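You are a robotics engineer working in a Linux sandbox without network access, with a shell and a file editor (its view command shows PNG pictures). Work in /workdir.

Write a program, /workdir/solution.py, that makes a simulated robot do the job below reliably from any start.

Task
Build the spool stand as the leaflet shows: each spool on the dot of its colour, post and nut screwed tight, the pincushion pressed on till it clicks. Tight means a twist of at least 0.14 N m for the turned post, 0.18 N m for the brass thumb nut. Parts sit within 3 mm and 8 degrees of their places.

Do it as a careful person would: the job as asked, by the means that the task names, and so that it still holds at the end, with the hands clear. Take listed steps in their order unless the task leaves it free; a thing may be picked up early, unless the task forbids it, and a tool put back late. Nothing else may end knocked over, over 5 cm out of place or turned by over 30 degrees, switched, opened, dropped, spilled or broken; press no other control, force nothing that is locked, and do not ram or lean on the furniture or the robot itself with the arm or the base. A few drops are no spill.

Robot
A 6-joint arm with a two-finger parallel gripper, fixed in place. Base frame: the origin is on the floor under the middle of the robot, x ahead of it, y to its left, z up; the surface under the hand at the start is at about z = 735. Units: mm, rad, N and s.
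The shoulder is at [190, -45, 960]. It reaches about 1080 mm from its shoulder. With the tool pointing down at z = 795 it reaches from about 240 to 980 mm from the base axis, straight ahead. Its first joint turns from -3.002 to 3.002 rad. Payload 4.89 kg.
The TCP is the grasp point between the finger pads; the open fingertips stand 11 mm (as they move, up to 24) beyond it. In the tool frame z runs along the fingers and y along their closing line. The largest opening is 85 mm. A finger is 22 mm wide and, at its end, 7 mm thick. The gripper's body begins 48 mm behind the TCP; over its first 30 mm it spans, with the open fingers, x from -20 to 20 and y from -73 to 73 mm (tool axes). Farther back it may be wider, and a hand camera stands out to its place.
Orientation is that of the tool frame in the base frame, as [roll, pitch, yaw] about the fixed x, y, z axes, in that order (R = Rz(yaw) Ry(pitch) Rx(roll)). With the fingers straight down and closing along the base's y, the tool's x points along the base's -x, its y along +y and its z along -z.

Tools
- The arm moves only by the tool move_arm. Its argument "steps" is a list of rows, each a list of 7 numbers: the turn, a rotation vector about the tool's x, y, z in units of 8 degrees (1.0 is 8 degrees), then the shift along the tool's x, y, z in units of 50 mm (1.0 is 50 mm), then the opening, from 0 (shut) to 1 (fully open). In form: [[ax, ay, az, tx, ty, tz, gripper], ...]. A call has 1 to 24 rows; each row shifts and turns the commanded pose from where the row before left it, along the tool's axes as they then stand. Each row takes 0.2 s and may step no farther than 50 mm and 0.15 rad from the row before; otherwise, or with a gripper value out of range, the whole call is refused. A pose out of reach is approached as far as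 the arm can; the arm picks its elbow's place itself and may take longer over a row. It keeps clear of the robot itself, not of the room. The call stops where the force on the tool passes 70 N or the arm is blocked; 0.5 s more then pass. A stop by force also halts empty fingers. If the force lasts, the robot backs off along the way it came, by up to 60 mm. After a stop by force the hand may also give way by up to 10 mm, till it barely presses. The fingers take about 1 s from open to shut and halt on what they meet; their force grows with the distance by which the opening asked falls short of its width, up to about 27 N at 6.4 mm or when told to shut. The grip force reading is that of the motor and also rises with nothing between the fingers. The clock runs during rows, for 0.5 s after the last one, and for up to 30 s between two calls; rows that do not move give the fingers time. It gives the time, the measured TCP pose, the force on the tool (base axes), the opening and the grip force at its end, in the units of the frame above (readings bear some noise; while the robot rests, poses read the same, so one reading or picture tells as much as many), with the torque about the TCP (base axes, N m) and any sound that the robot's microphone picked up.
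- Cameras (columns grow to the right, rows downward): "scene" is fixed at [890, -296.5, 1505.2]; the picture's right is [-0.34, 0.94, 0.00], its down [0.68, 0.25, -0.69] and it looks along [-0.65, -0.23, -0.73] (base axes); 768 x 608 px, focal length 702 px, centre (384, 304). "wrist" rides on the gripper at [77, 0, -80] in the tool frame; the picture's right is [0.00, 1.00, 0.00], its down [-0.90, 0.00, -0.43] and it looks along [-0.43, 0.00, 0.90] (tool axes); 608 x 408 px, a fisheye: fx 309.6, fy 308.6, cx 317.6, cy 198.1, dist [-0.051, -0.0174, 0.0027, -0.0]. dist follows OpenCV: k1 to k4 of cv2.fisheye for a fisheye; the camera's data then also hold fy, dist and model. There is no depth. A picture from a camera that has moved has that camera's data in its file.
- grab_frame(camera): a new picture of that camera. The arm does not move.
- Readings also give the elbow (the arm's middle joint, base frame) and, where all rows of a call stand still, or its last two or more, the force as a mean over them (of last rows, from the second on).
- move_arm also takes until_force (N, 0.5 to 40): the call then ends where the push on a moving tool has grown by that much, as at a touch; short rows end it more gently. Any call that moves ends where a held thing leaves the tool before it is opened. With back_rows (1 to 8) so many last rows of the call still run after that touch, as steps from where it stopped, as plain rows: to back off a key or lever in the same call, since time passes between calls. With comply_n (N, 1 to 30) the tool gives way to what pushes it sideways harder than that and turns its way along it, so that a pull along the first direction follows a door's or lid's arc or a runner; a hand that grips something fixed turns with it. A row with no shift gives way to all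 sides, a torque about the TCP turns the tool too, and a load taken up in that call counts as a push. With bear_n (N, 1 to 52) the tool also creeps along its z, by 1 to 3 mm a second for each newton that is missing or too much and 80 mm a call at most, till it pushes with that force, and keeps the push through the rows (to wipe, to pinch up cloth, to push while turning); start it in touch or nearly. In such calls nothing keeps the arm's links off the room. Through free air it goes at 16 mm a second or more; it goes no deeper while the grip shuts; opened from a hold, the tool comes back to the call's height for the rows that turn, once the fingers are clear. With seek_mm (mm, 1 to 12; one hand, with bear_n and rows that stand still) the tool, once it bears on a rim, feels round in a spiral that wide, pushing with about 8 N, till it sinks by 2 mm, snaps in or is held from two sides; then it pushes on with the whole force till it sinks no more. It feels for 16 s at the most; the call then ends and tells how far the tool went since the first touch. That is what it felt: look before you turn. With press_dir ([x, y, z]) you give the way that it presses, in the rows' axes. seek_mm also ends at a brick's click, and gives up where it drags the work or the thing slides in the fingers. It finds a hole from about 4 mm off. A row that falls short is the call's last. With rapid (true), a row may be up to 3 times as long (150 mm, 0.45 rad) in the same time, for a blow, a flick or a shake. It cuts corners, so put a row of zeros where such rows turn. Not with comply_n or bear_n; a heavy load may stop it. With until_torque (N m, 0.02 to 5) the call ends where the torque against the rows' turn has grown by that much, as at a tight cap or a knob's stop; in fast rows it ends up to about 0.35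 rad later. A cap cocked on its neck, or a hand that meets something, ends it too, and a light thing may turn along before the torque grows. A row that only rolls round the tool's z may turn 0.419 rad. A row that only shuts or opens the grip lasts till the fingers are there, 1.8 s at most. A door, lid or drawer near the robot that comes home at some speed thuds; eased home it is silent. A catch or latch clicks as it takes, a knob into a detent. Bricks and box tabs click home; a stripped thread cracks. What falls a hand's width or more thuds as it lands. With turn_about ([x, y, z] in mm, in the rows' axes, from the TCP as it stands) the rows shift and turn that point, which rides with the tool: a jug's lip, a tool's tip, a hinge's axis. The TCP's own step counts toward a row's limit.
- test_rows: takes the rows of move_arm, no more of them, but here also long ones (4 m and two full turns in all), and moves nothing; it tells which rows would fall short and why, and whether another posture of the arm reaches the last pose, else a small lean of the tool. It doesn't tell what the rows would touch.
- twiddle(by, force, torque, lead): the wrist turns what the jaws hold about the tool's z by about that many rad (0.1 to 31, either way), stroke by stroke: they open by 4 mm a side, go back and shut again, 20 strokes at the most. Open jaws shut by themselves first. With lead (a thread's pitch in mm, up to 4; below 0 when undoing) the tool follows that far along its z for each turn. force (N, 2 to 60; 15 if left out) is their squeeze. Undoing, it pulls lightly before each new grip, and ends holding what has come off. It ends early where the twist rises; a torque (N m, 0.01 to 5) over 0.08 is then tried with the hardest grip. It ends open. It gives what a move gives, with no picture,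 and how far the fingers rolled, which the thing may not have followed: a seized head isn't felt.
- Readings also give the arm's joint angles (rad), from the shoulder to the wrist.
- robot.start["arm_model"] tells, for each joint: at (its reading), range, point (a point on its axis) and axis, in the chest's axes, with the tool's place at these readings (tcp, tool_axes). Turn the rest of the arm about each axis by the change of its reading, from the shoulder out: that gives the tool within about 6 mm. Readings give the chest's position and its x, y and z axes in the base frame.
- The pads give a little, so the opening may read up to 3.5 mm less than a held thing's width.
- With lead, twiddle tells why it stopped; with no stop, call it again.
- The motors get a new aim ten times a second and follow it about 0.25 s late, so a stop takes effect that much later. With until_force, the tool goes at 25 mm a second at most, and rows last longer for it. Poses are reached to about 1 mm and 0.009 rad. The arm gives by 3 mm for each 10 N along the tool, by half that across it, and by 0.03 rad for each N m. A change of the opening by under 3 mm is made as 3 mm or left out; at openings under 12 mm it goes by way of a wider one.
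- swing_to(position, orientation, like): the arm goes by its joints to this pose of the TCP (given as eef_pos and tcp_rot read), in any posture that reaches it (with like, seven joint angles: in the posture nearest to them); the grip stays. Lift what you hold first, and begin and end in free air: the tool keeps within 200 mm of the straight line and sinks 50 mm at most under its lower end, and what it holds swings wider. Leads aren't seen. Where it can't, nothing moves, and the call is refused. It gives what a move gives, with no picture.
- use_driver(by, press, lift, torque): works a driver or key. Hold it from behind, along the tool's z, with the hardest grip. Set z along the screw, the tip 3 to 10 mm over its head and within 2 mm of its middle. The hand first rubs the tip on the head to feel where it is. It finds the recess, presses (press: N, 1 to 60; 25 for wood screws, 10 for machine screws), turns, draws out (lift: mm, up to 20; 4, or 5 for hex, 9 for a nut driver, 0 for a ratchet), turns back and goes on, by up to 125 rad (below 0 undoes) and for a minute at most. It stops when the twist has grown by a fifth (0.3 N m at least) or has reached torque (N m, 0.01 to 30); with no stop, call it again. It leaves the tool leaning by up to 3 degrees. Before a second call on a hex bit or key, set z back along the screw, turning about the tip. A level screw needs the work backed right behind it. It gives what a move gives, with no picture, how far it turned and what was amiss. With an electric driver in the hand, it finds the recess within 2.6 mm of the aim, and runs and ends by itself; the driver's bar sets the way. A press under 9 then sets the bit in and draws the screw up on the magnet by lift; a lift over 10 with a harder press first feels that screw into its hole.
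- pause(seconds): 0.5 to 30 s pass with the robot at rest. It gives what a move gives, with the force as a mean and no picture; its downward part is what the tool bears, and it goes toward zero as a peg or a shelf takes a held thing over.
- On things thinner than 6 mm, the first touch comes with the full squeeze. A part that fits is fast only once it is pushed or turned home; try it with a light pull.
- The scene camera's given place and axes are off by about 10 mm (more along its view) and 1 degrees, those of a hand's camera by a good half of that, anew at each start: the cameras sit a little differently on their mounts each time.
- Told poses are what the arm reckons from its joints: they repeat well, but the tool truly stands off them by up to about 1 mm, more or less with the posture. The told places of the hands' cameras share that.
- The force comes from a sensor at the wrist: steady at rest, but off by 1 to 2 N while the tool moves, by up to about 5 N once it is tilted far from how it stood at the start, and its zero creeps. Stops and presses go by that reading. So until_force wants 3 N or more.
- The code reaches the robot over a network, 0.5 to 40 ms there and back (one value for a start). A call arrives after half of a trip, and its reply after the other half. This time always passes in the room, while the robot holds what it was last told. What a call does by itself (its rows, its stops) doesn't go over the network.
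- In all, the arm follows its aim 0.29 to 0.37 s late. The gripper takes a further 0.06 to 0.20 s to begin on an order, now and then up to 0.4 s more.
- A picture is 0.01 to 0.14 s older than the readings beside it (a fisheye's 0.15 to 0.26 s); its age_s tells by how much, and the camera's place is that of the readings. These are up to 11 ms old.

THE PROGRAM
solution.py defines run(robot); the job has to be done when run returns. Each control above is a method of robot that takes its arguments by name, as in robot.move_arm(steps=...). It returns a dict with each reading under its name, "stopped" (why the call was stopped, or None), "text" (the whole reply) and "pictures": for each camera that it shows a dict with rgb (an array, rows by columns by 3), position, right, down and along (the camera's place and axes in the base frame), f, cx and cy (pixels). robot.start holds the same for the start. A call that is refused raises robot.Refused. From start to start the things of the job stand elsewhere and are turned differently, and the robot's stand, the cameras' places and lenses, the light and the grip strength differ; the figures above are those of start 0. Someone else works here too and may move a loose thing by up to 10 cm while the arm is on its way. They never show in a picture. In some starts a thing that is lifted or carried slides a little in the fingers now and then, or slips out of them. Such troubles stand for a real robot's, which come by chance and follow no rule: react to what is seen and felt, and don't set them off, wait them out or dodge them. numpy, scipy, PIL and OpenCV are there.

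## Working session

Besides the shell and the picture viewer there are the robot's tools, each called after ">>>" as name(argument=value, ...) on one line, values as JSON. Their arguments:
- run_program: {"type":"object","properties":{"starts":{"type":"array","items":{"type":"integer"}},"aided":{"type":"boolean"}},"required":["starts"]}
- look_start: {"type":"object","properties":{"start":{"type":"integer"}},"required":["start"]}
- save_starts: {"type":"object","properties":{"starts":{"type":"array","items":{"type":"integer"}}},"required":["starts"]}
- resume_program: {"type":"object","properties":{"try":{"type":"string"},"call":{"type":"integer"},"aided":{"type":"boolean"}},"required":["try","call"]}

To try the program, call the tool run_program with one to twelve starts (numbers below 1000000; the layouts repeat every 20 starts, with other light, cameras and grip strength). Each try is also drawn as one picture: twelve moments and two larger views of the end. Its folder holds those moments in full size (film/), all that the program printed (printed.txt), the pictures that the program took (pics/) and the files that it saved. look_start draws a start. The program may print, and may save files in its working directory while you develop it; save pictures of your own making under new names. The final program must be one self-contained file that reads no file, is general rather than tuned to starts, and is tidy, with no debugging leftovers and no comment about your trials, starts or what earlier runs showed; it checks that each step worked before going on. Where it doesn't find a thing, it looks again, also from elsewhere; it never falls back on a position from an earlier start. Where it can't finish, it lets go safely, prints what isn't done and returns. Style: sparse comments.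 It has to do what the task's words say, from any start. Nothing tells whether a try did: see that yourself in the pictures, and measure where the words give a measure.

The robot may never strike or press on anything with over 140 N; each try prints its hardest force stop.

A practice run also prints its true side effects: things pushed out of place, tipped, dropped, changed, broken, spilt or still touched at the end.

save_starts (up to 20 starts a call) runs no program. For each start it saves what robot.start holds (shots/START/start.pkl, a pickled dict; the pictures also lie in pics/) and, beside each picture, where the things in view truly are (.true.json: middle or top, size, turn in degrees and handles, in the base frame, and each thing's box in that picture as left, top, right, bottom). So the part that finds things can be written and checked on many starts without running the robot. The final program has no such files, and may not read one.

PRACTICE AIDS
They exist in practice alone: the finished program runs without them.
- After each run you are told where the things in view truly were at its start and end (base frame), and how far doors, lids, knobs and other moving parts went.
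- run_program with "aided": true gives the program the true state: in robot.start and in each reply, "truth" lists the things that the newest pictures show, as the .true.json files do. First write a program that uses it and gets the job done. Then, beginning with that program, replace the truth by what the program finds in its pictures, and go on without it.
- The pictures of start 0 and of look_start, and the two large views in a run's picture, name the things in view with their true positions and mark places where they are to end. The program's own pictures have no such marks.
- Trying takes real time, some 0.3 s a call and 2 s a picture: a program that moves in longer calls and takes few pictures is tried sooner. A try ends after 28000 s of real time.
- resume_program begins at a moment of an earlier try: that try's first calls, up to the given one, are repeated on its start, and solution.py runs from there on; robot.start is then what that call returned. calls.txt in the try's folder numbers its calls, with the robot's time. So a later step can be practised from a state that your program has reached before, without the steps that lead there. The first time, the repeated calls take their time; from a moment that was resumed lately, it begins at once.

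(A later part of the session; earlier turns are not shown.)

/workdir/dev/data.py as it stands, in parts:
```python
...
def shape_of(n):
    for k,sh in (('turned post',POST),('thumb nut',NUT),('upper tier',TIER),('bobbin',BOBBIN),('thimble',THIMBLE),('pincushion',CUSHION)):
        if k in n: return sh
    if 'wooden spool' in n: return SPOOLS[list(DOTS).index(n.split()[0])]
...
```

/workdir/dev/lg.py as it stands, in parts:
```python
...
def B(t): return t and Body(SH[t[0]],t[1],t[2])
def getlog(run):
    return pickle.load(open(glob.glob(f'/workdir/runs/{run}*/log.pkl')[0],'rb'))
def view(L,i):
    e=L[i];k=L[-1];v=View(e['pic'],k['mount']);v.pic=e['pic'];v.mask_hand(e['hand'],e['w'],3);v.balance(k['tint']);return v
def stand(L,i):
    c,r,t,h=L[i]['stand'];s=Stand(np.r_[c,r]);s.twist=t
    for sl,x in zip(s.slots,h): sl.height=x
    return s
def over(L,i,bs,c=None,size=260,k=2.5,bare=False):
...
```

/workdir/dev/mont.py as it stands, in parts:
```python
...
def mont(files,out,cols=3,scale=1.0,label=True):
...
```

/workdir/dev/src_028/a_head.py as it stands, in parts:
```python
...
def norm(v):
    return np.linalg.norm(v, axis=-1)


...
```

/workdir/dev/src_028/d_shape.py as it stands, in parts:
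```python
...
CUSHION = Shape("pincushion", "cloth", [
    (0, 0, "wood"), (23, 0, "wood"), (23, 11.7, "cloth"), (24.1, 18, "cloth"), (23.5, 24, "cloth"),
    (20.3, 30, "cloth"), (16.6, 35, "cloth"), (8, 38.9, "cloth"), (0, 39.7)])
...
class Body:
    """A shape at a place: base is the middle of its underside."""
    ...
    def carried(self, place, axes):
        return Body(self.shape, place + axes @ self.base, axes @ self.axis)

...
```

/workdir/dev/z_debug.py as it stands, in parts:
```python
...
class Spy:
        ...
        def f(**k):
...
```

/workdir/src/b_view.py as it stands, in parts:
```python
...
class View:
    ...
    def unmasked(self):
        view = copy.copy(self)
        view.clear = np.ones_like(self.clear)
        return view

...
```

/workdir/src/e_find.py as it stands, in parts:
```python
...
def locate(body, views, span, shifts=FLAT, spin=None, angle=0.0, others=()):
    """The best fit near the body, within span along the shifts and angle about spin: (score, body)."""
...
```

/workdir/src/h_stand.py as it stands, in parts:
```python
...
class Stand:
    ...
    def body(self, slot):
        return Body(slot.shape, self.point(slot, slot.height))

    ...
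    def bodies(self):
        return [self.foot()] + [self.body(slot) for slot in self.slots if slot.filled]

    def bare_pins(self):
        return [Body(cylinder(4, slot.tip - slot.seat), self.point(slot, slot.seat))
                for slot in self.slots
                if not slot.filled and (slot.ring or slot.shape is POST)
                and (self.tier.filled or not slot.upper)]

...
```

View /workdir/dev/a.png

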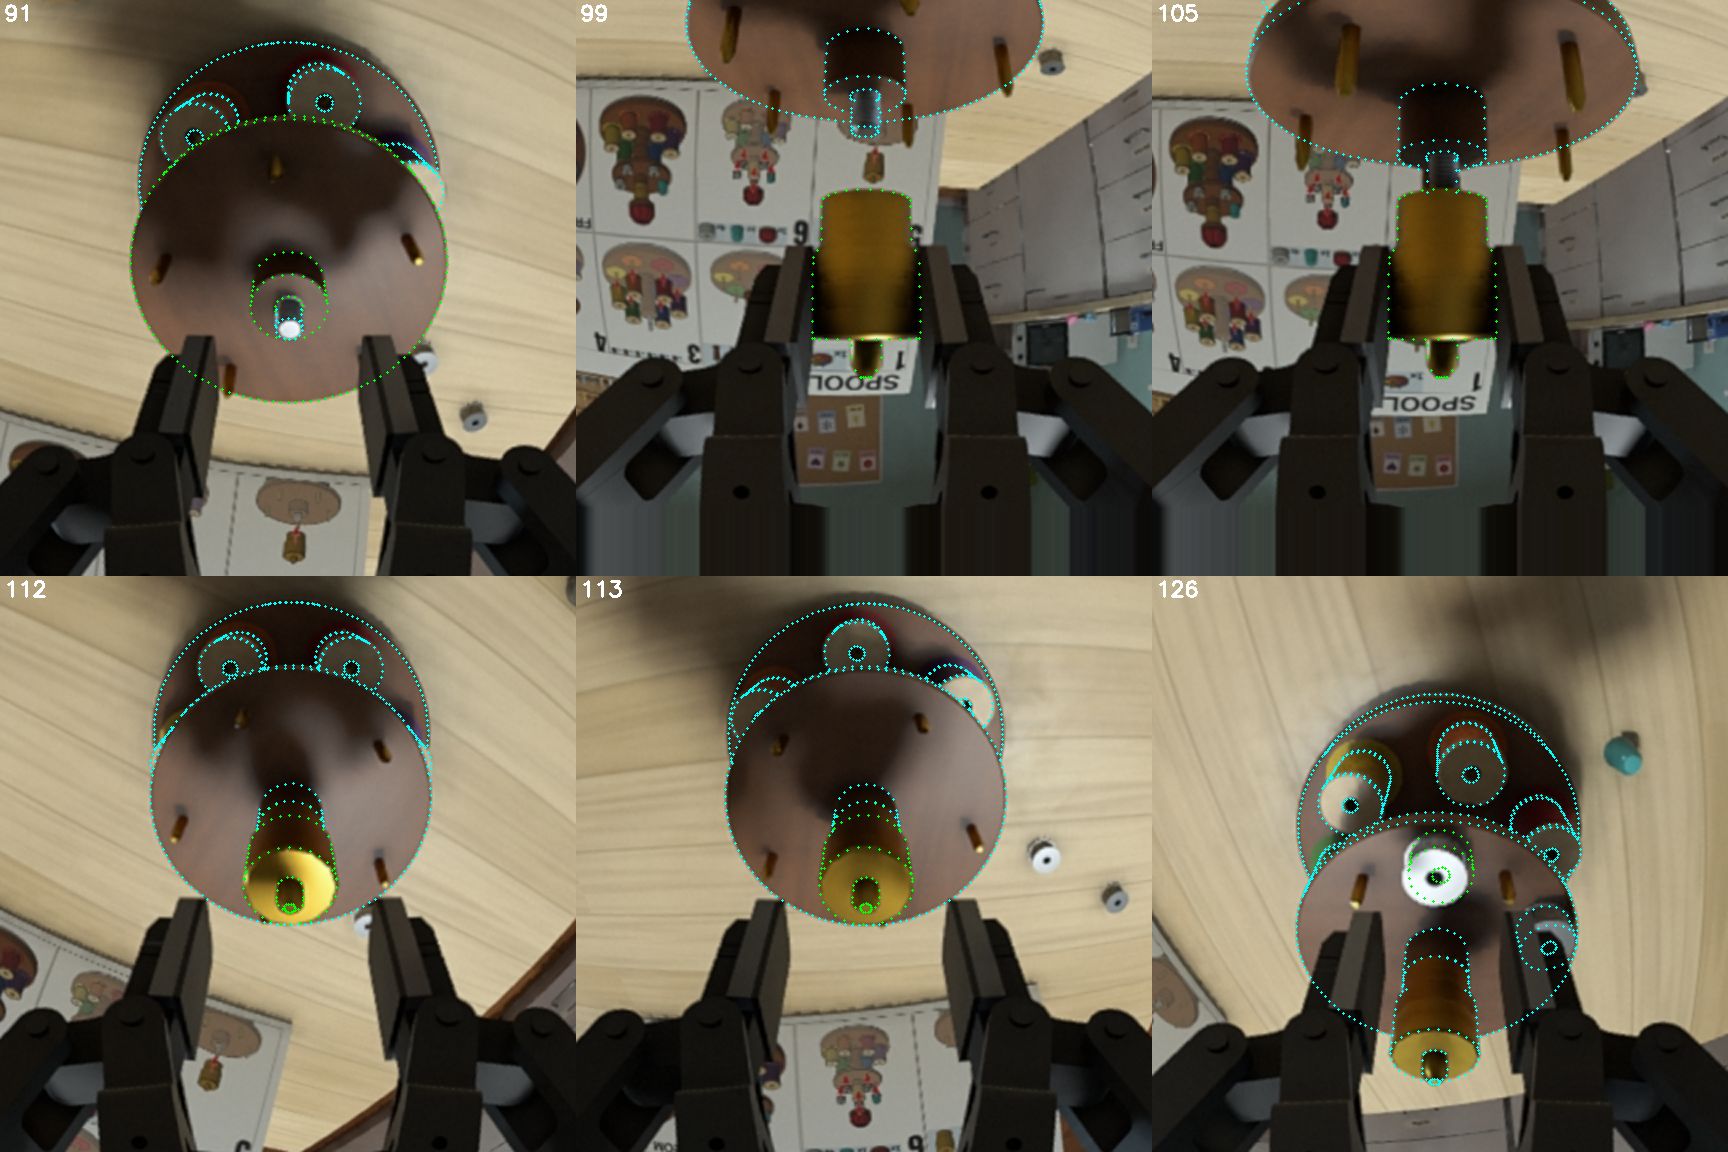

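```bash
cd /workdir/dev && cat > t2.py <<'E'
from lg import *
L=getlog('031_start26')
for i in list(range(119,126))+[129]:
    T={t['name']:t for t in L[i]['truth'] or []};t=T.get('pincushion top');p,a=L[i]['hand']
    print(i+1,p,L[i]['w'],t and (np.array(t['centre'])-p)@a,t and t['tilt'],L[i]['held'] and B(L[i]['held']).middle)
ims=[over(L,i,[B(L[i+1]['held']).carried(*L[i]['hand'])],size=300,k=1.5) for i in (121,122,123)]
for i in 129,138,140: ims.append(over(L,i,[Body(CUSHION,[441,-377,735])],size=300,k=1.5,bare=True,c=None if i>130 else L[i]['hand'][0]))
mont(ims,'a.png',3)
E
python3 t2.py
```

```text
120 [ 210.09 -639.44  814.  ] 62.0 [-0.72 -2.73 60.  ] 0 None
121 [ 208.15 -638.77  759.29] 47.6 [ 1.56 -2.47  4.28] 0 None
122 [ 208.15 -638.77  759.29] 47.6 [ 1.55 -2.47  4.28] 0 [-0.64 -0.69  4.97]
123 [ 400.12 -485.31  958.64] 47.2 [ 1.34 -0.01 -7.35] 0 [-0.64 -0.69  4.97]
124 [ 398.42 -476.65  941.42] 47.2 [ 1.07 -0.21 -7.97] 12 [-10.    -0.69   4.25]
125 [ 398.59 -475.69  927.83] 47.2 [ 1.2  -0.35 -7.58] 12 [-10.    -0.69   6.04]
126 [ 398.18 -473.06  953.41] 58.8 [130.38  51.4  173.2 ] 132 None
130 [ 378.47 -523.93  994.07] 58.8 [ 81.31 -17.01 273.5 ] 132 None
```

View /workdir/dev/a.png

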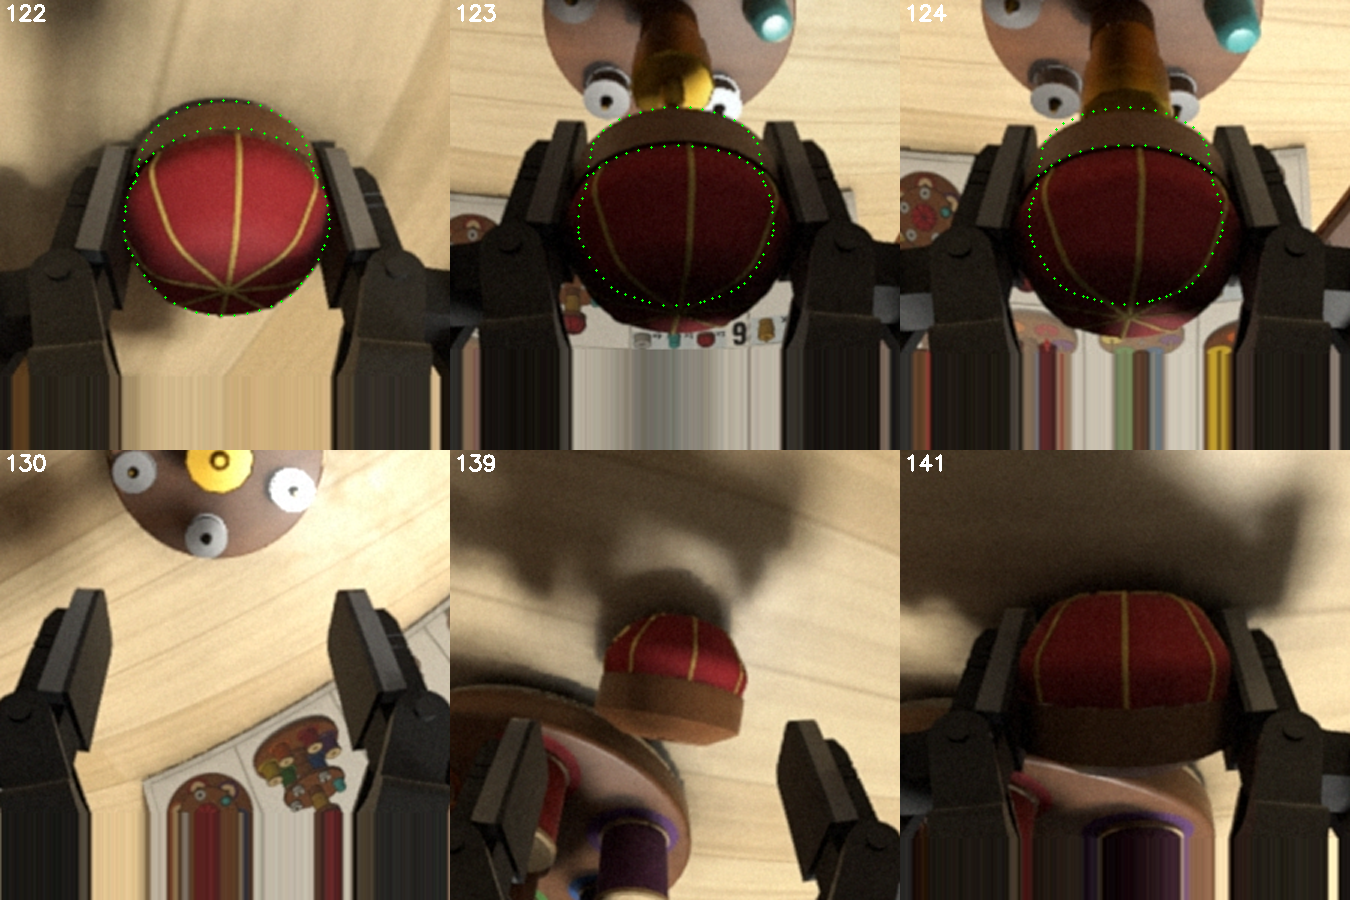

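```bash
cd /workdir/dev && cat > t_track.py <<'E'
from lg import *
from multiprocessing import Pool
def one(run):
    L=getlog(run);out=[];first=None;n=0
    for i,e in enumerate(L):
        if not e['held']: first=None;continue
        h=B(e['held']);p,a=e['hand']
        def tr(e):
            p,a=e['hand'];w=h.carried(p,a).middle
            c=[(norm(np.array(t['centre'])-w),t) for t in e['truth'] or [] if shape_of(t['name']) is h.shape and 'leaflet' not in t['name']]
            if c and min(x[0] for x in c)<30: return (np.array(min(c,key=lambda x:x[0])[1]['centre'])-p)@a
        if first is None: first=h;t0=tr(L[i-1]);n=0
        n+=1
        if n>3: continue
        t=tr(e)
        if t is None or t0 is None: continue
        v=view(L,i);body=first.carried(p,a);V=[v.unmasked()];x,y,z=a.T;s=stand(L,i);others=s.bodies()+s.bare_pins()
        stay=locate(body,V,1.5,z[None],others=others)
        slid=locate(body,V,18,z[None],others=others)
        free=locate(body,V,9,np.array([x,z]),y,.25,others)
        d=lambda f:(f[1].middle-body.middle)@a
        out.append((run,i+1,h.shape.name,t-t0,stay[0],slid[0],d(slid)[2],free[0],d(free)))
    return out
if __name__=='__main__':
    runs=['020_start4','023_start1','026_start0','028_start9','028_start13','028_start3','028_start7']+[f'031_start{s}' for s in (33,29,25,39,22,26)]
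    R=sum(Pool(2).map(one,runs),[]);pickle.dump(R,open('track.pkl','wb'));print(len(R))
    for r in R:
        if abs(r[3][2])>3.2 or abs(r[3][0])>3.2 or abs(r[6])>2.5 or r[5]<.3: print(r[0],r[1],r[2][:6],np.round(r[3],1),'stay %.2f slid %.2f %.1f free %.2f'%r[4:8],np.round(r[8],1))
E
time python3 t_track.py | cut -c1-130
```

```text
594
020_start4 16 post [-1.3 -0.  -0.8] stay 0.29 slid 0.29 0.0 free 0.28 [ 0.2 -0.  -0.4]
020_start4 31 orange [-1.3  0.3  2.9] stay 0.62 slid 0.62 3.3 free 0.66 [-2.1  0.   5.5]
020_start4 32 orange [-1.9  0.6  3.3] stay 0.63 slid 0.63 3.5 free 0.66 [-1.4  0.   4.9]
020_start4 33 orange [-1.3  0.8  3.4] stay 0.52 slid 0.51 3.3 free 0.56 [-2.4  0.   5.8]
020_start4 37 yellow [-0.8 -1.4 -4.2] stay 0.57 slid 0.58 -3.9 free 0.59 [-1.5 -0.  -2.6]
020_start4 38 yellow [-1.2 -0.8 -4.5] stay 0.55 slid 0.57 -4.1 free 0.60 [-0.8 -0.  -3.4]
020_start4 39 yellow [-0.1 -0.8 -4.2] stay 0.49 slid 0.55 -4.0 free 0.57 [-0.8 -0.  -3.4]
020_start4 98 bobbin [ 0.1 -0.7  0.1] stay 0.19 slid 0.19 0.0 free 0.18 [ 10.6   0.  -10.7]
020_start4 99 bobbin [-0.6 -0.3  0.4] stay 0.15 slid 0.15 -0.0 free 0.15 [ 0.5 -0.  -0.5]
020_start4 100 bobbin [-0.7 -0.5  0.2] stay 0.25 slid 0.25 0.0 free 0.26 [-1.2 -0.   1.4]
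020_start4 110 thimbl [ 0.2  1.2 -1.3] stay 0.55 slid 0.55 -3.1 free 0.56 [-1.9 -0.  -0.6]
020_start4 111 thimbl [ 0.4  0.8 -1.3] stay 0.54 slid 0.54 -3.3 free 0.56 [-1.8  0.  -0.8]
020_start4 112 thimbl [ 0.4  0.3 -1. ] stay 0.54 slid 0.54 -3.2 free 0.56 [-1.8  0.  -0.7]
023_start1 16 post [-1.1 -0.6 -1. ] stay 0.29 slid 0.29 1.3 free 0.25 [-4.1 -0.   6.2]
023_start1 110 bobbin [-1.  -0.9 -0.2] stay 0.24 slid 0.24 -0.3 free 0.26 [ 2.1 -0.  -2.5]
023_start1 117 bobbin [-1.4 -0.5  0.4] stay 0.29 slid 0.29 0.2 free 0.29 [-5.   0.   5.1]
026_start0 16 post [-2.3 -0.9  2.6] stay 0.36 slid 0.36 2.7 free 0.36 [-2.3  0.   4.6]
026_start0 17 post [-2.9 -0.2  2.2] stay 0.33 slid 0.33 2.7 free 0.34 [-4.8  0.   6.9]
026_start0 18 post [-2.5 -0.4  2. ] stay 0.30 slid 0.30 2.8 free 0.32 [-2.6 -0.   5. ]
026_start0 109 bobbin [-0.6  0.9  0.3] stay 0.27 slid 0.27 -0.1 free 0.31 [ 1.5 -0.  -1.5]
026_start0 114 bobbin [-1.1 -1.2  0.9] stay 0.26 slid 0.26 0.2 free 0.29 [-5.6  0.   5.4]
028_start13 17 post [-1.   0.4 -1.3] stay 0.28 slid 0.27 0.7 free 0.29 [-0.7  0.   0.8]
028_start13 18 post [-1.4  0.3 -1.8] stay 0.28 slid 0.28 0.1 free 0.29 [ 0.3  0.  -0. ]
028_start13 98 bobbin [-1.9 -0.1  0.1] stay 0.10 slid 0.11 12.4 free 0.21 [ 7.9 -0.  -3.6]
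028_start13 99 bobbin [-1.4  0.6  0.3] stay 0.10 slid 0.13 9.2 free 0.25 [ 12.4  -0.  -14.6]
028_start13 104 bobbin [ 0.3 -1.2  0.1] stay 0.13 slid 0.11 9.1 free 0.12 [-4.   0.   9.7]
028_start13 105 bobbin [-0.5 -1.8 -0.1] stay 0.26 slid 0.26 -0.0 free 0.26 [ 1.   0.  -1.3]
028_start3 96 bobbin [ 1.2 -1.2 -0.5] stay 0.14 slid 0.14 0.0 free 0.18 [ 15.3  -0.  -10.5]
028_start3 97 bobbin [ 1.1 -1.3 -0.3] stay 0.11 slid 0.11 -0.0 free 0.18 [ 15.4  -0.  -15.7]
028_start3 102 bobbin [0.8 0.5 0.3] stay 0.13 slid 0.13 0.1 free 0.13 [ 0.7 -0.  -0.8]
028_start3 103 bobbin [0.7 0.7 0.3] stay 0.18 slid 0.19 0.1 free 0.20 [-5.1 -0.   5.2]
028_start7 111 bobbin [ 0.7 -0.6  0.3] stay 0.15 slid 0.16 8.5 free 0.17 [ 9.9 -0.  -9.9]
028_start7 112 bobbin [ 1.3 -0.3 -0.4] stay 0.14 slid 0.14 -0.6 free 0.14 [ 7.3 -0.  -2.3]
031_start33 35 orange [ 1.3 -0.2 -3.5] stay 0.64 slid 0.64 -2.9 free 0.67 [-0.8 -0.  -1.9]
031_start33 36 orange [ 1.7 -0.5 -3.6] stay 0.66 slid 0.66 -2.9 free 0.68 [-0.7 -0.  -1.9]
031_start33 37 orange [ 1.4 -0.6 -4.5] stay 0.60 slid 0.60 -2.8 free 0.62 [-0.9  0.  -1.8]
031_start33 82 nut [-3.5  0.4  0.5] stay 0.56 slid 0.56 0.1 free 0.58 [-0.2 -0.   0.2]
031_start33 103 bobbin [ 0.8 -0.1 -0.7] stay 0.28 slid 0.28 -0.0 free 0.28 [-1.2  0.   1.3]
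031_start29 20 post [-2.6 -1.3 -1.2] stay 0.25 slid 0.25 1.2 free 0.26 [ 0.3 -0.   0.7]
031_start25 77 nut [-3.5 -0.7  0.8] stay 0.49 slid 0.50 0.2 free 0.49 [-0.1 -0.   0.1]
031_start25 78 nut [-3.5 -0.4  0.3] stay 0.48 slid 0.48 0.4 free 0.51 [-0.5 -0.   1.2]
031_start25 98 bobbin [1.  1.7 0.4] stay 0.09 slid 0.11 8.7 free 0.23 [ 11.9  -0.  -12.5]
031_start25 99 bobbin [ 1.   2.  -0.1] stay 0.10 slid 0.10 -0.1 free 0.12 [ 5.   0.  -7.7]
031_start25 111 thimbl [-3.2  1.7  0.3] stay 0.55 slid 0.55 0.2 free 0.57 [-1.4 -0.   2. ]
031_start39 18 post [ 0.5 -0.5 -1.3] stay 0.27 slid 0.27 0.2 free 0.27 [-1.2 -0.   1.3]
031_start39 159 bobbin [-1.  -2.1 -0.8] stay 0.10 slid 0.13 12.2 free 0.22 [ 10.4   0.  -12.5]
031_start39 160 bobbin [-0.7 -1.1 -0.1] stay 0.09 slid 0.12 8.9 free 0.15 [ 8.2  0.  -6.8]
031_start39 165 bobbin [ 1.  -1.4 -0.3] stay 0.13 slid 0.13 -0.0 free 0.16 [-4.2  0.   9.9]
031_start22 19 post [-1.6  1.6  0.7] stay 0.27 slid 0.27 0.1 free 0.30 [-0.1 -0.   0. ]
031_start22 20 post [-1.7  1.8  0.2] stay 0.26 slid 0.26 0.1 free 0.25 [-0.1  0.   0. ]
031_start22 98 bobbin [ 0.5 -0.3  0.3] stay 0.11 slid 0.12 9.1 free 0.17 [ 8.3 -0.  -8.7]
031_start22 99 bobbin [ 1.4 -0.6 -0.3] stay 0.12 slid 0.12 9.0 free 0.15 [-2.  -0.  10.4]
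031_start26 29 red sp [ 0.2 -0.5  8.9] stay 0.05 slid 0.52 8.8 free 0.51 [0.8 0.  8. ]
031_start26 30 red sp [ 0.1 -0.2  8.4] stay 0.05 slid 0.52 8.7 free 0.52 [ 0.8 -0.   8. ]
031_start26 31 red sp [0.1 0.7 8.6] stay 0.05 slid 0.46 8.8 free 0.46 [0.3 0.  8.4]
031_start26 103 bobbin [-0.7 -0.7  0.2] stay 0.11 slid 0.11 -0.2 free 0.15 [ 7.8 -0.  -7.2]
031_start26 104 bobbin [-0.8 -0.7 -0.5] stay 0.12 slid 0.12 -0.3 free 0.13 [ 11.3   0.  -10.6]
031_start26 105 bobbin [-0.4 -0.3  0.2] stay 0.26 slid 0.26 -0.2 free 0.26 [ 5.9  0.  -6.2]
031_start26 110 bobbin [-0.4 -1.7  0.4] stay 0.15 slid 0.15 -0.0 free 0.15 [-3.4  0.  -7.6]
031_start26 123 pincus [ -0.2   2.5 -11.6] stay 0.05 slid 0.38 -13.9 free 0.37 [-9.4 -0.  -0.7]
031_start26 124 pincus [ -0.5   2.3 -12.3] stay 0.08 slid 0.46 -13.1 free 0.41 [-3.7  0.  -8.7]
031_start26 143 pincus [0.4 0.3 0.1] stay 0.08 slid 0.08 -0.2 free 0.14 [-4.6 -0.   3.7]
031_start26 144 pincus [-0.2  0.7  0.5] stay 0.13 slid 0.13 -0.2 free 0.15 [-2.2 -0.   3.6]
031_start26 249 pincus [ 0. -0.  0.] stay 0.29 slid 0.30 1.0 free 0.22 [-1.2  0.   3.3]
031_start26 250 pincus [0.2 0.1 0.7] stay 0.12 slid 0.12 -0.0 free 0.14 [-5.3  0.   6.4]
031_start26 251 pincus [ 0.2  0.2 -0.1] stay 0.14 slid 0.14 -1.0 free 0.15 [-1.9 -0.   2.8]
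real	1m14.254s
user	2m13.022s
sys	0m2.226s
```

```bash
cd /workdir; cat mk.sh; wc -l src/*; cat src/a_head.py src/b_view.py src/c_foot.py
```

```text
#!/bin/bash
cd /workdir; python3 - "$@" <<'P'
import glob,sys
s="\n\n".join(open(f).read().strip("\n")+"\n" for f in sorted(glob.glob('src/[a-y]_*.py')))
if 'debug' in sys.argv: s+=open('dev/z_debug.py').read()
open('solution.py','w').write(s);compile(s,'solution.py','exec');print(len(s.split('\n')),'lines')
P
   59 src/a_head.py
  173 src/b_view.py
   89 src/c_foot.py
  241 src/d_shape.py
  105 src/e_find.py
  136 src/f_arm.py
   62 src/g_ground.py
  146 src/h_stand.py
  225 src/i_room.py
  483 src/j_job.py
 1719 total
"""Builds the spool stand: post, spools, upper tier, nut, bobbins, thimble, pincushion.

Lengths are in mm and angles in rad. A hand pose is (x, y, z, yaw, tilt, roll).
"""
import copy
from functools import lru_cache

import cv2
import numpy as np
from scipy import ndimage
from scipy.optimize import least_squares

PI = np.pi
UP = np.array([0.0, 0.0, 1.0])
NOMINAL_TABLE = 735.0


class Trouble(Exception):
    """A step went wrong in a way that calls for another attempt."""


class OutOfReach(Trouble):
    """The arm fell short of a pose."""


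class Lost(Exception):
    """The job cannot go on."""


def turn(vector):
    return cv2.Rodrigues(np.asarray(vector, float))[0]


def turn_between(a, b):
    """Rotation vector, in the axes of a, that takes a to b."""
    return cv2.Rodrigues(a.T @ b)[0].ravel()


def hand_axes(yaw, tilt, roll=0.0):
    """A positive tilt leans the hand toward the yaw's direction, with the camera on top."""
    return turn([0, 0, yaw]) @ turn([roll, 0, 0]) @ turn([0, tilt, 0]) @ np.diag([-1.0, 1.0, -1.0])


def heading(angle):
    angle = np.asarray(angle, float)
    return np.stack([np.cos(angle), np.sin(angle), 0 * angle], -1)


def wrap(angle, period=2 * PI):
    return (angle + period / 2) % period - period / 2


def norm(v):
    return np.linalg.norm(v, axis=-1)


def unit(v):
    return v / (norm(v)[..., None] + 1e-9)


# ---------------------------------------------------------------- the hand's shape

def fingertip(opening):
    """How far the fingertips stand beyond the TCP."""
    return float(np.interp(opening, [0, 35, 48, 65, 85], [24, 23.5, 21.5, 18, 11]))


def finger_links(opening):
    """Each link of one finger: half its width and its corners in the tool's y and z."""
    y, z = opening / 2, fingertip(opening)
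    return [(11, [(y, z), (y + 7, z), (y + 14, z - 8), (y + 14, z - 38), (y, z - 38)]),
            (14, [(y, z - 37), (y + 12, z - 34), (y + 31, z - 46), (y + 24, z - 57), (y, z - 50)]),
            (14, [(y + 31, z - 46), (66, -70), (54, -78), (y + 21, z - 55)]),
            (20, [(y + 14, z - 42), (22, -80), (6, -80), (y, z - 42)])]


def finger_points(opening, spacing):
    """Points on the surface of each link of both fingers, in tool axes."""
    clouds = []
    for half, corners in finger_links(opening):
        rim = np.concatenate([np.linspace(a, b, int(norm(np.subtract(a, b)) / spacing) + 1, False)
                              for a, b in zip(corners, corners[1:] + corners[:1])])
        cloud = np.concatenate([np.c_[np.full(len(rim), x), rim] for x in (-half, 0, half)])
        clouds += [cloud, cloud * [1, -1, 1]]
    return clouds


@lru_cache
def hand_balls(opening):
    """Balls (x, y, z, radius) in tool axes that cover the fingers, gripper and camera."""
    fingers = np.concatenate(finger_points(opening, 6))
    return np.r_[np.c_[fingers, np.zeros(len(fingers))],
                 [(0, -20, -68, 20), (0, 20, -68, 20), (0, 0, -115, 40), (0, 0, -150, 40),
                  (0, 0, -195, 45), (0, 0, -240, 45), (80, 0, -86, 30), (45, 0, -115, 30)]]


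# ---------------------------------------------------------------- pictures

# Each material's tint lies near a line, given relative to the table's tint: ends and spread.
MATERIALS = {
    "red": ((0.65, -0.08), (1.0, 0.05), 0.16), "orange": ((0.5, -0.42), (0.66, -0.72), 0.11),
    "yellow": ((0.15, -0.65), (0.22, -1.25), 0.14), "green": ((-0.2, -0.5), (-0.45, -0.65), 0.18),
    "blue": ((-0.12, 0.36), (-0.45, 0.68), 0.13), "purple": ((0.33, 0.27), (0.36, 0.72), 0.14),
    "wood": ((0.2, -0.04), (0.36, -0.28), 0.08), "brass": ((0.14, -0.45), (0.3, -1.4), 0.15),
    "china": ((-0.38, 0.12), (-0.75, 0.22), 0.12), "cloth": ((0.5, -0.12), (1.05, 0.28), 0.17),
    "steel": ((-0.03, 0.14), (-0.2, 0.33), 0.09), "pale": ((0.03, -0.03), (-0.16, 0.16), 0.09),
    "sheen": ((0.03, 0.17), (0.36, -0.28), 0.09)}


def chroma(rgb):
    """Log ratios red/green and blue/green; a colour cast only shifts them."""
    log = np.log(np.asarray(rgb, np.float32) + 6)
    return np.stack([log[..., 0] - log[..., 1], log[..., 2] - log[..., 1]], -1)


def pick(image, uv):
    """Bilinear samples of an image at pixel positions of any shape."""
    flat = np.asarray(uv, np.float32).reshape(-1, 2)
    grid = np.resize(flat, (len(flat) // 1024 + 1, 1024, 2))
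    out = cv2.remap(image, grid, None, cv2.INTER_LINEAR, borderMode=cv2.BORDER_REPLICATE)
    return out.reshape(-1, *image.shape[2:])[:len(flat)].reshape(uv.shape[:-1] + image.shape[2:])


class View:
    """A picture and the geometry between it and the room."""

    def __init__(self, picture, mount=np.zeros(6)):
        self.rgb = self.raw = cv2.GaussianBlur(picture["rgb"].astype(np.float32), (0, 0), 0.7)
        self.focal = np.array([picture["f"], picture.get("fy", picture["f"])])
        self.middle = np.array([picture["cx"], picture["cy"]])
        self.lens = picture["dist"] if picture.get("model") == "fisheye" else None
        u, _, v = np.linalg.svd(np.array([picture[k] for k in ("right", "down", "along")]).T)
        self.told = np.array(picture["position"], float), u @ v
        self.clear = np.pad(np.ones(np.subtract(self.rgb.shape[:2], 4), np.float32), 2)
        self.maps = {}
        self.remount(mount)

    def remount(self, mount):
        place, axes = self.told
        self.place, self.axes = place + axes @ mount[:3], axes @ turn(mount[3:])

    def bend(self, angle):
        k, a2 = self.lens, angle * angle
        return 1 + a2 * (k[0] + a2 * (k[1] + a2 * k[2]))

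    def pixel(self, points):
        q = (points - self.place) @ self.axes
        if self.lens is None:
            return self.middle + self.focal * q[..., :2] / np.maximum(q[..., 2:], 1)
        off = np.hypot(q[..., 0], q[..., 1]) + 1e-9
        angle = np.minimum(np.arctan2(off, q[..., 2]), 1.5)
        return self.middle + self.focal * q[..., :2] * (angle * self.bend(angle) / off)[..., None]

    def mask_hand(self, hand, opening, grow):
        """Marks what the fingers and the rim of the lens cover."""
        self.hand, self.opening = hand, opening
        rows, columns = np.indices(self.clear.shape)
        off = np.hypot(columns - self.middle[0], rows - self.middle[1])
        self.clear = np.pad(np.float32(off < 0.93 * self.focal[0])[2:-2, 2:-2], 2)
        self.mask(finger_points(opening, 10), grow)

    def mask(self, clouds, grow):
        """Marks what these clouds of points, given in tool axes, cover."""
        covered = np.zeros(self.clear.shape, np.uint8)
        for cloud in clouds:
            uv = self.pixel(self.hand[0] + cloud @ self.hand[1].T)
            cv2.fillConvexPoly(covered, cv2.convexHull(uv.astype(np.int32)), 1)
        self.clear[cv2.dilate(covered, np.ones((2 * grow + 1,) * 2, np.uint8)) > 0] = 0

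    def unmasked(self):
        view = copy.copy(self)
        view.clear = np.ones_like(self.clear)
        return view

    def shows(self, uv):
        return pick(self.clear, uv) > 0.99

    def balance(self, table):
        """Takes the table's tint as neutral and stresses colour, which shadows leave alone."""
        self.tint = chroma(self.raw) - np.float32(table)
        even = self.raw * np.exp(-np.float32([table[0], 0, table[1]]))
        grey = even.mean(-1, keepdims=True)
        self.rgb = grey + 2.2 * (even - grey)
        self.maps = {}

    def grain(self, blur=0):
        """Edge direction at each pixel as a double-angle vector, of length 1 on a clear edge."""
        if ("grain", blur) not in self.maps:
            light = norm(self.rgb)[..., None] + 40
            dx, dy = (cv2.Sobel(self.rgb, -1, *d) / (8 * light) for d in ((1, 0), (0, 1)))
            xx, yy, xy = (dx * dx).sum(-1), (dy * dy).sum(-1), (dx * dy).sum(-1)
            field = np.stack([xx - yy, 2 * xy], -1) / (xx + yy + 0.04 ** 2)[..., None]
            self.maps["grain", blur] = cv2.GaussianBlur(field, (0, 0), 0.6 + blur)
        return self.maps["grain", blur]

    def likeness(self, material, scale):
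        """How much each pixel looks like the material, from 0 to 1, at scale pixels a mm."""
        key = 4 * int(3 * scale) + 5 if material == "hole" else material.split()[0]
        if key not in self.maps:
            if material == "hole":
                light = self.raw.max(-1) + 10
                disc = cv2.getStructuringElement(cv2.MORPH_ELLIPSE, (key, key))
                like = 2.6 - 2.8 * light / cv2.morphologyEx(light, cv2.MORPH_CLOSE, disc)
            else:
                first, last, spread = MATERIALS[key]
                line, offset = np.subtract(last, first), self.tint - first
                offset -= np.clip(offset @ line / (line @ line), 0, 1)[..., None] * line
                like = np.exp(-0.5 * (offset * offset).sum(-1) / spread ** 2)
            self.maps[key] = np.clip(like, 0, 1).astype(np.float32)
        return self.maps[key]

    def yellow_lines(self, point, fine, coarse):
        """How much yellower each pixel is than what lies round it; sizes in mm at the point."""
        scale, yellow = self.focal[0] / norm(self.place - point), -self.tint[..., 1]
        return (cv2.GaussianBlur(yellow, (0, 0), fine * scale)
                - cv2.GaussianBlur(yellow, (0, 0), coarse * scale))

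    def edges(self, points, tangents, reach):
        """The strongest edge across each piece of outline: pixels, normals and contrasts."""
        uv = self.pixel(points)
        normal = unit(self.pixel(points + 0.1 * tangents) - uv)[:, ::-1] * [1, -1]
        steps = np.arange(-reach - 1, reach + 1.1, 0.5)
        strip = pick(self.rgb, uv[:, None] + steps[:, None] * normal[:, None])
        slope = norm(strip[:, 2:] - strip[:, :-2])
        bias = 1 - 0.4 * (steps[2:-2] / reach) ** 2
        peak, each = (slope[:, 1:-1] * bias).argmax(1) + 1, np.arange(len(uv))
        before, top, after = (slope[each, peak + i] for i in (-1, 0, 1))
        fine = np.clip(0.5 * (after - before) / np.maximum(2 * top - before - after, 1e-3), -1, 1)
        found = uv + (steps[peak + 1] + 0.5 * fine)[:, None] * normal
        crest = (top >= before) & (top >= after) & self.shows(found)
        return found, normal, crest * top / (norm(strip[each, peak + 1]) + 40)


# ---------------------------------------------------------------- the foot

FOOT_TOP, FOOT_RADIUS, DOT_RING, DOT_RADIUS = 23.7, 78.0, 55.0, 20.0
DOTS = {"red": (0.60, 0.20), "orange": (0.25, -0.35), "yellow": (-0.12, -0.65),
        "green": (-0.60, -0.43), "blue": (-0.48, 0.56), "purple": (0.12, 0.60)}


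def spot_foot(view, near, span):
    """Best match for the ring of coloured dots: (score, x, y, direction of the red dot)."""
    cell = 4.0
    xs = np.arange(-span, span + 1, cell)
    floor = np.stack(np.meshgrid(near[0] + xs, near[1] + xs, NOMINAL_TABLE + FOOT_TOP,
                                 indexing="ij"), -1)[:, :, 0]
    uv = view.pixel(floor)
    tint = chroma(pick(view.raw, uv)) * view.shows(uv)[..., None]
    reach = np.arange(-18, 19) * cell
    patch = np.stack(np.meshgrid(reach, reach, 0.0, indexing="ij"), -1)[:, :, 0]
    disc = (norm(patch) < 72).astype(np.float32)
    spread = (cv2.filter2D(tint * tint, -1, disc)
              - cv2.filter2D(tint, -1, disc) ** 2 / disc.sum()).sum(-1)
    best = (0.0, 0.0, 0.0, 0.0)
    for red in np.arange(24) * PI / 12:
        model = np.zeros(disc.shape + (2,), np.float32)
        for k, colour in enumerate(DOTS.values()):
            model[norm(patch - DOT_RING * heading(red + k * PI / 3)) < DOT_RADIUS] = colour
        model = (model - model[disc > 0].mean(0)) * disc[..., None]
        match = sum(cv2.filter2D(tint[..., i], -1, model[..., i]) for i in range(2))
        match /= np.sqrt((spread + 0.02 * disc.sum()) * (model ** 2).sum())
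        at = np.unravel_index(match.argmax(), match.shape)
        best = max(best, (float(match[at]), *floor[at][:2], red))
    return best


def dot_outlines(foot):
    around = np.arange(40) * PI / 20
    dots = foot[:3] + DOT_RING * heading(foot[3] + np.arange(6) * PI / 3)
    points = (dots[:, None] + DOT_RADIUS * heading(around)).reshape(-1, 3)
    return points, np.tile(heading(around + PI / 2), (6, 1))


def fit_dots(view, near):
    """The foot (x, y, z, direction of red) as this picture alone has it, or None."""
    score, x, y, red = spot_foot(view, near, 120)
    centre = np.array([x, y, near[2]])
    points, tangents = dot_outlines(np.r_[centre, red])

    def outline(_, shift, axes):
        return centre + shift + (points - centre) @ axes.T, tangents @ axes.T

    if score > 0.6:
        shift, axes = settle(outline, [view], np.eye(3), [UP], centre, (8, 8, 6, 4, 3))
        return np.r_[centre + shift, red + np.arctan2(axes[1, 0], axes[0, 0])]


def calibrate(views, foot):
    """Fits the camera's mount and the foot to the dots' outlines: (foot, mount, quality)."""
    fits = [(view, fit_dots(view, foot)) for view in views]
    seen = [(view, view.edges(*dot_outlines(fit), 4)) for view, fit in fits if fit is not None]
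    state = np.r_[foot, np.zeros(6)]
    if len(seen) < 5:
        return foot, state[4:], 0

    def misfit(trial):
        points, errors = dot_outlines(trial)[0], []
        for view, (found, normal, contrast) in seen:
            view.remount(trial[4:])
            errors.append(((view.pixel(points) - found) * normal).sum(1) * (contrast > 0.02))
        prior = np.r_[trial[2] - foot[2], trial[4:7], 600 * trial[7:]] * 0.02
        return np.concatenate(errors + [prior])

    for scale in 3, 1, 0.6, 0.6:
        state = least_squares(misfit, state, loss="cauchy", f_scale=scale, x_scale="jac").x
        errors = np.abs(misfit(state)[:-7])
        seen = [(view, view.edges(*dot_outlines(state), 3)) for view, _ in seen]
    return state[:4], state[4:], np.mean((errors > 0) & (errors < 1))


def table_tint(views, foot):
    rings = np.concatenate([r * heading(np.arange(60) * PI / 30) for r in (100, 120, 140, 160)])
    samples = []
    for view in views:
        uv = view.pixel(foot[:3] - FOOT_TOP * UP + rings)
        samples.append(pick(view.raw, uv[view.shows(uv)]))
    samples = np.concatenate(samples)
    light = samples.max(1)
    usable = (light > np.percentile(light, 5)) & (light <= max(245, np.percentile(light, 15)))
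    return np.median(chroma(samples[usable]), 0)
```

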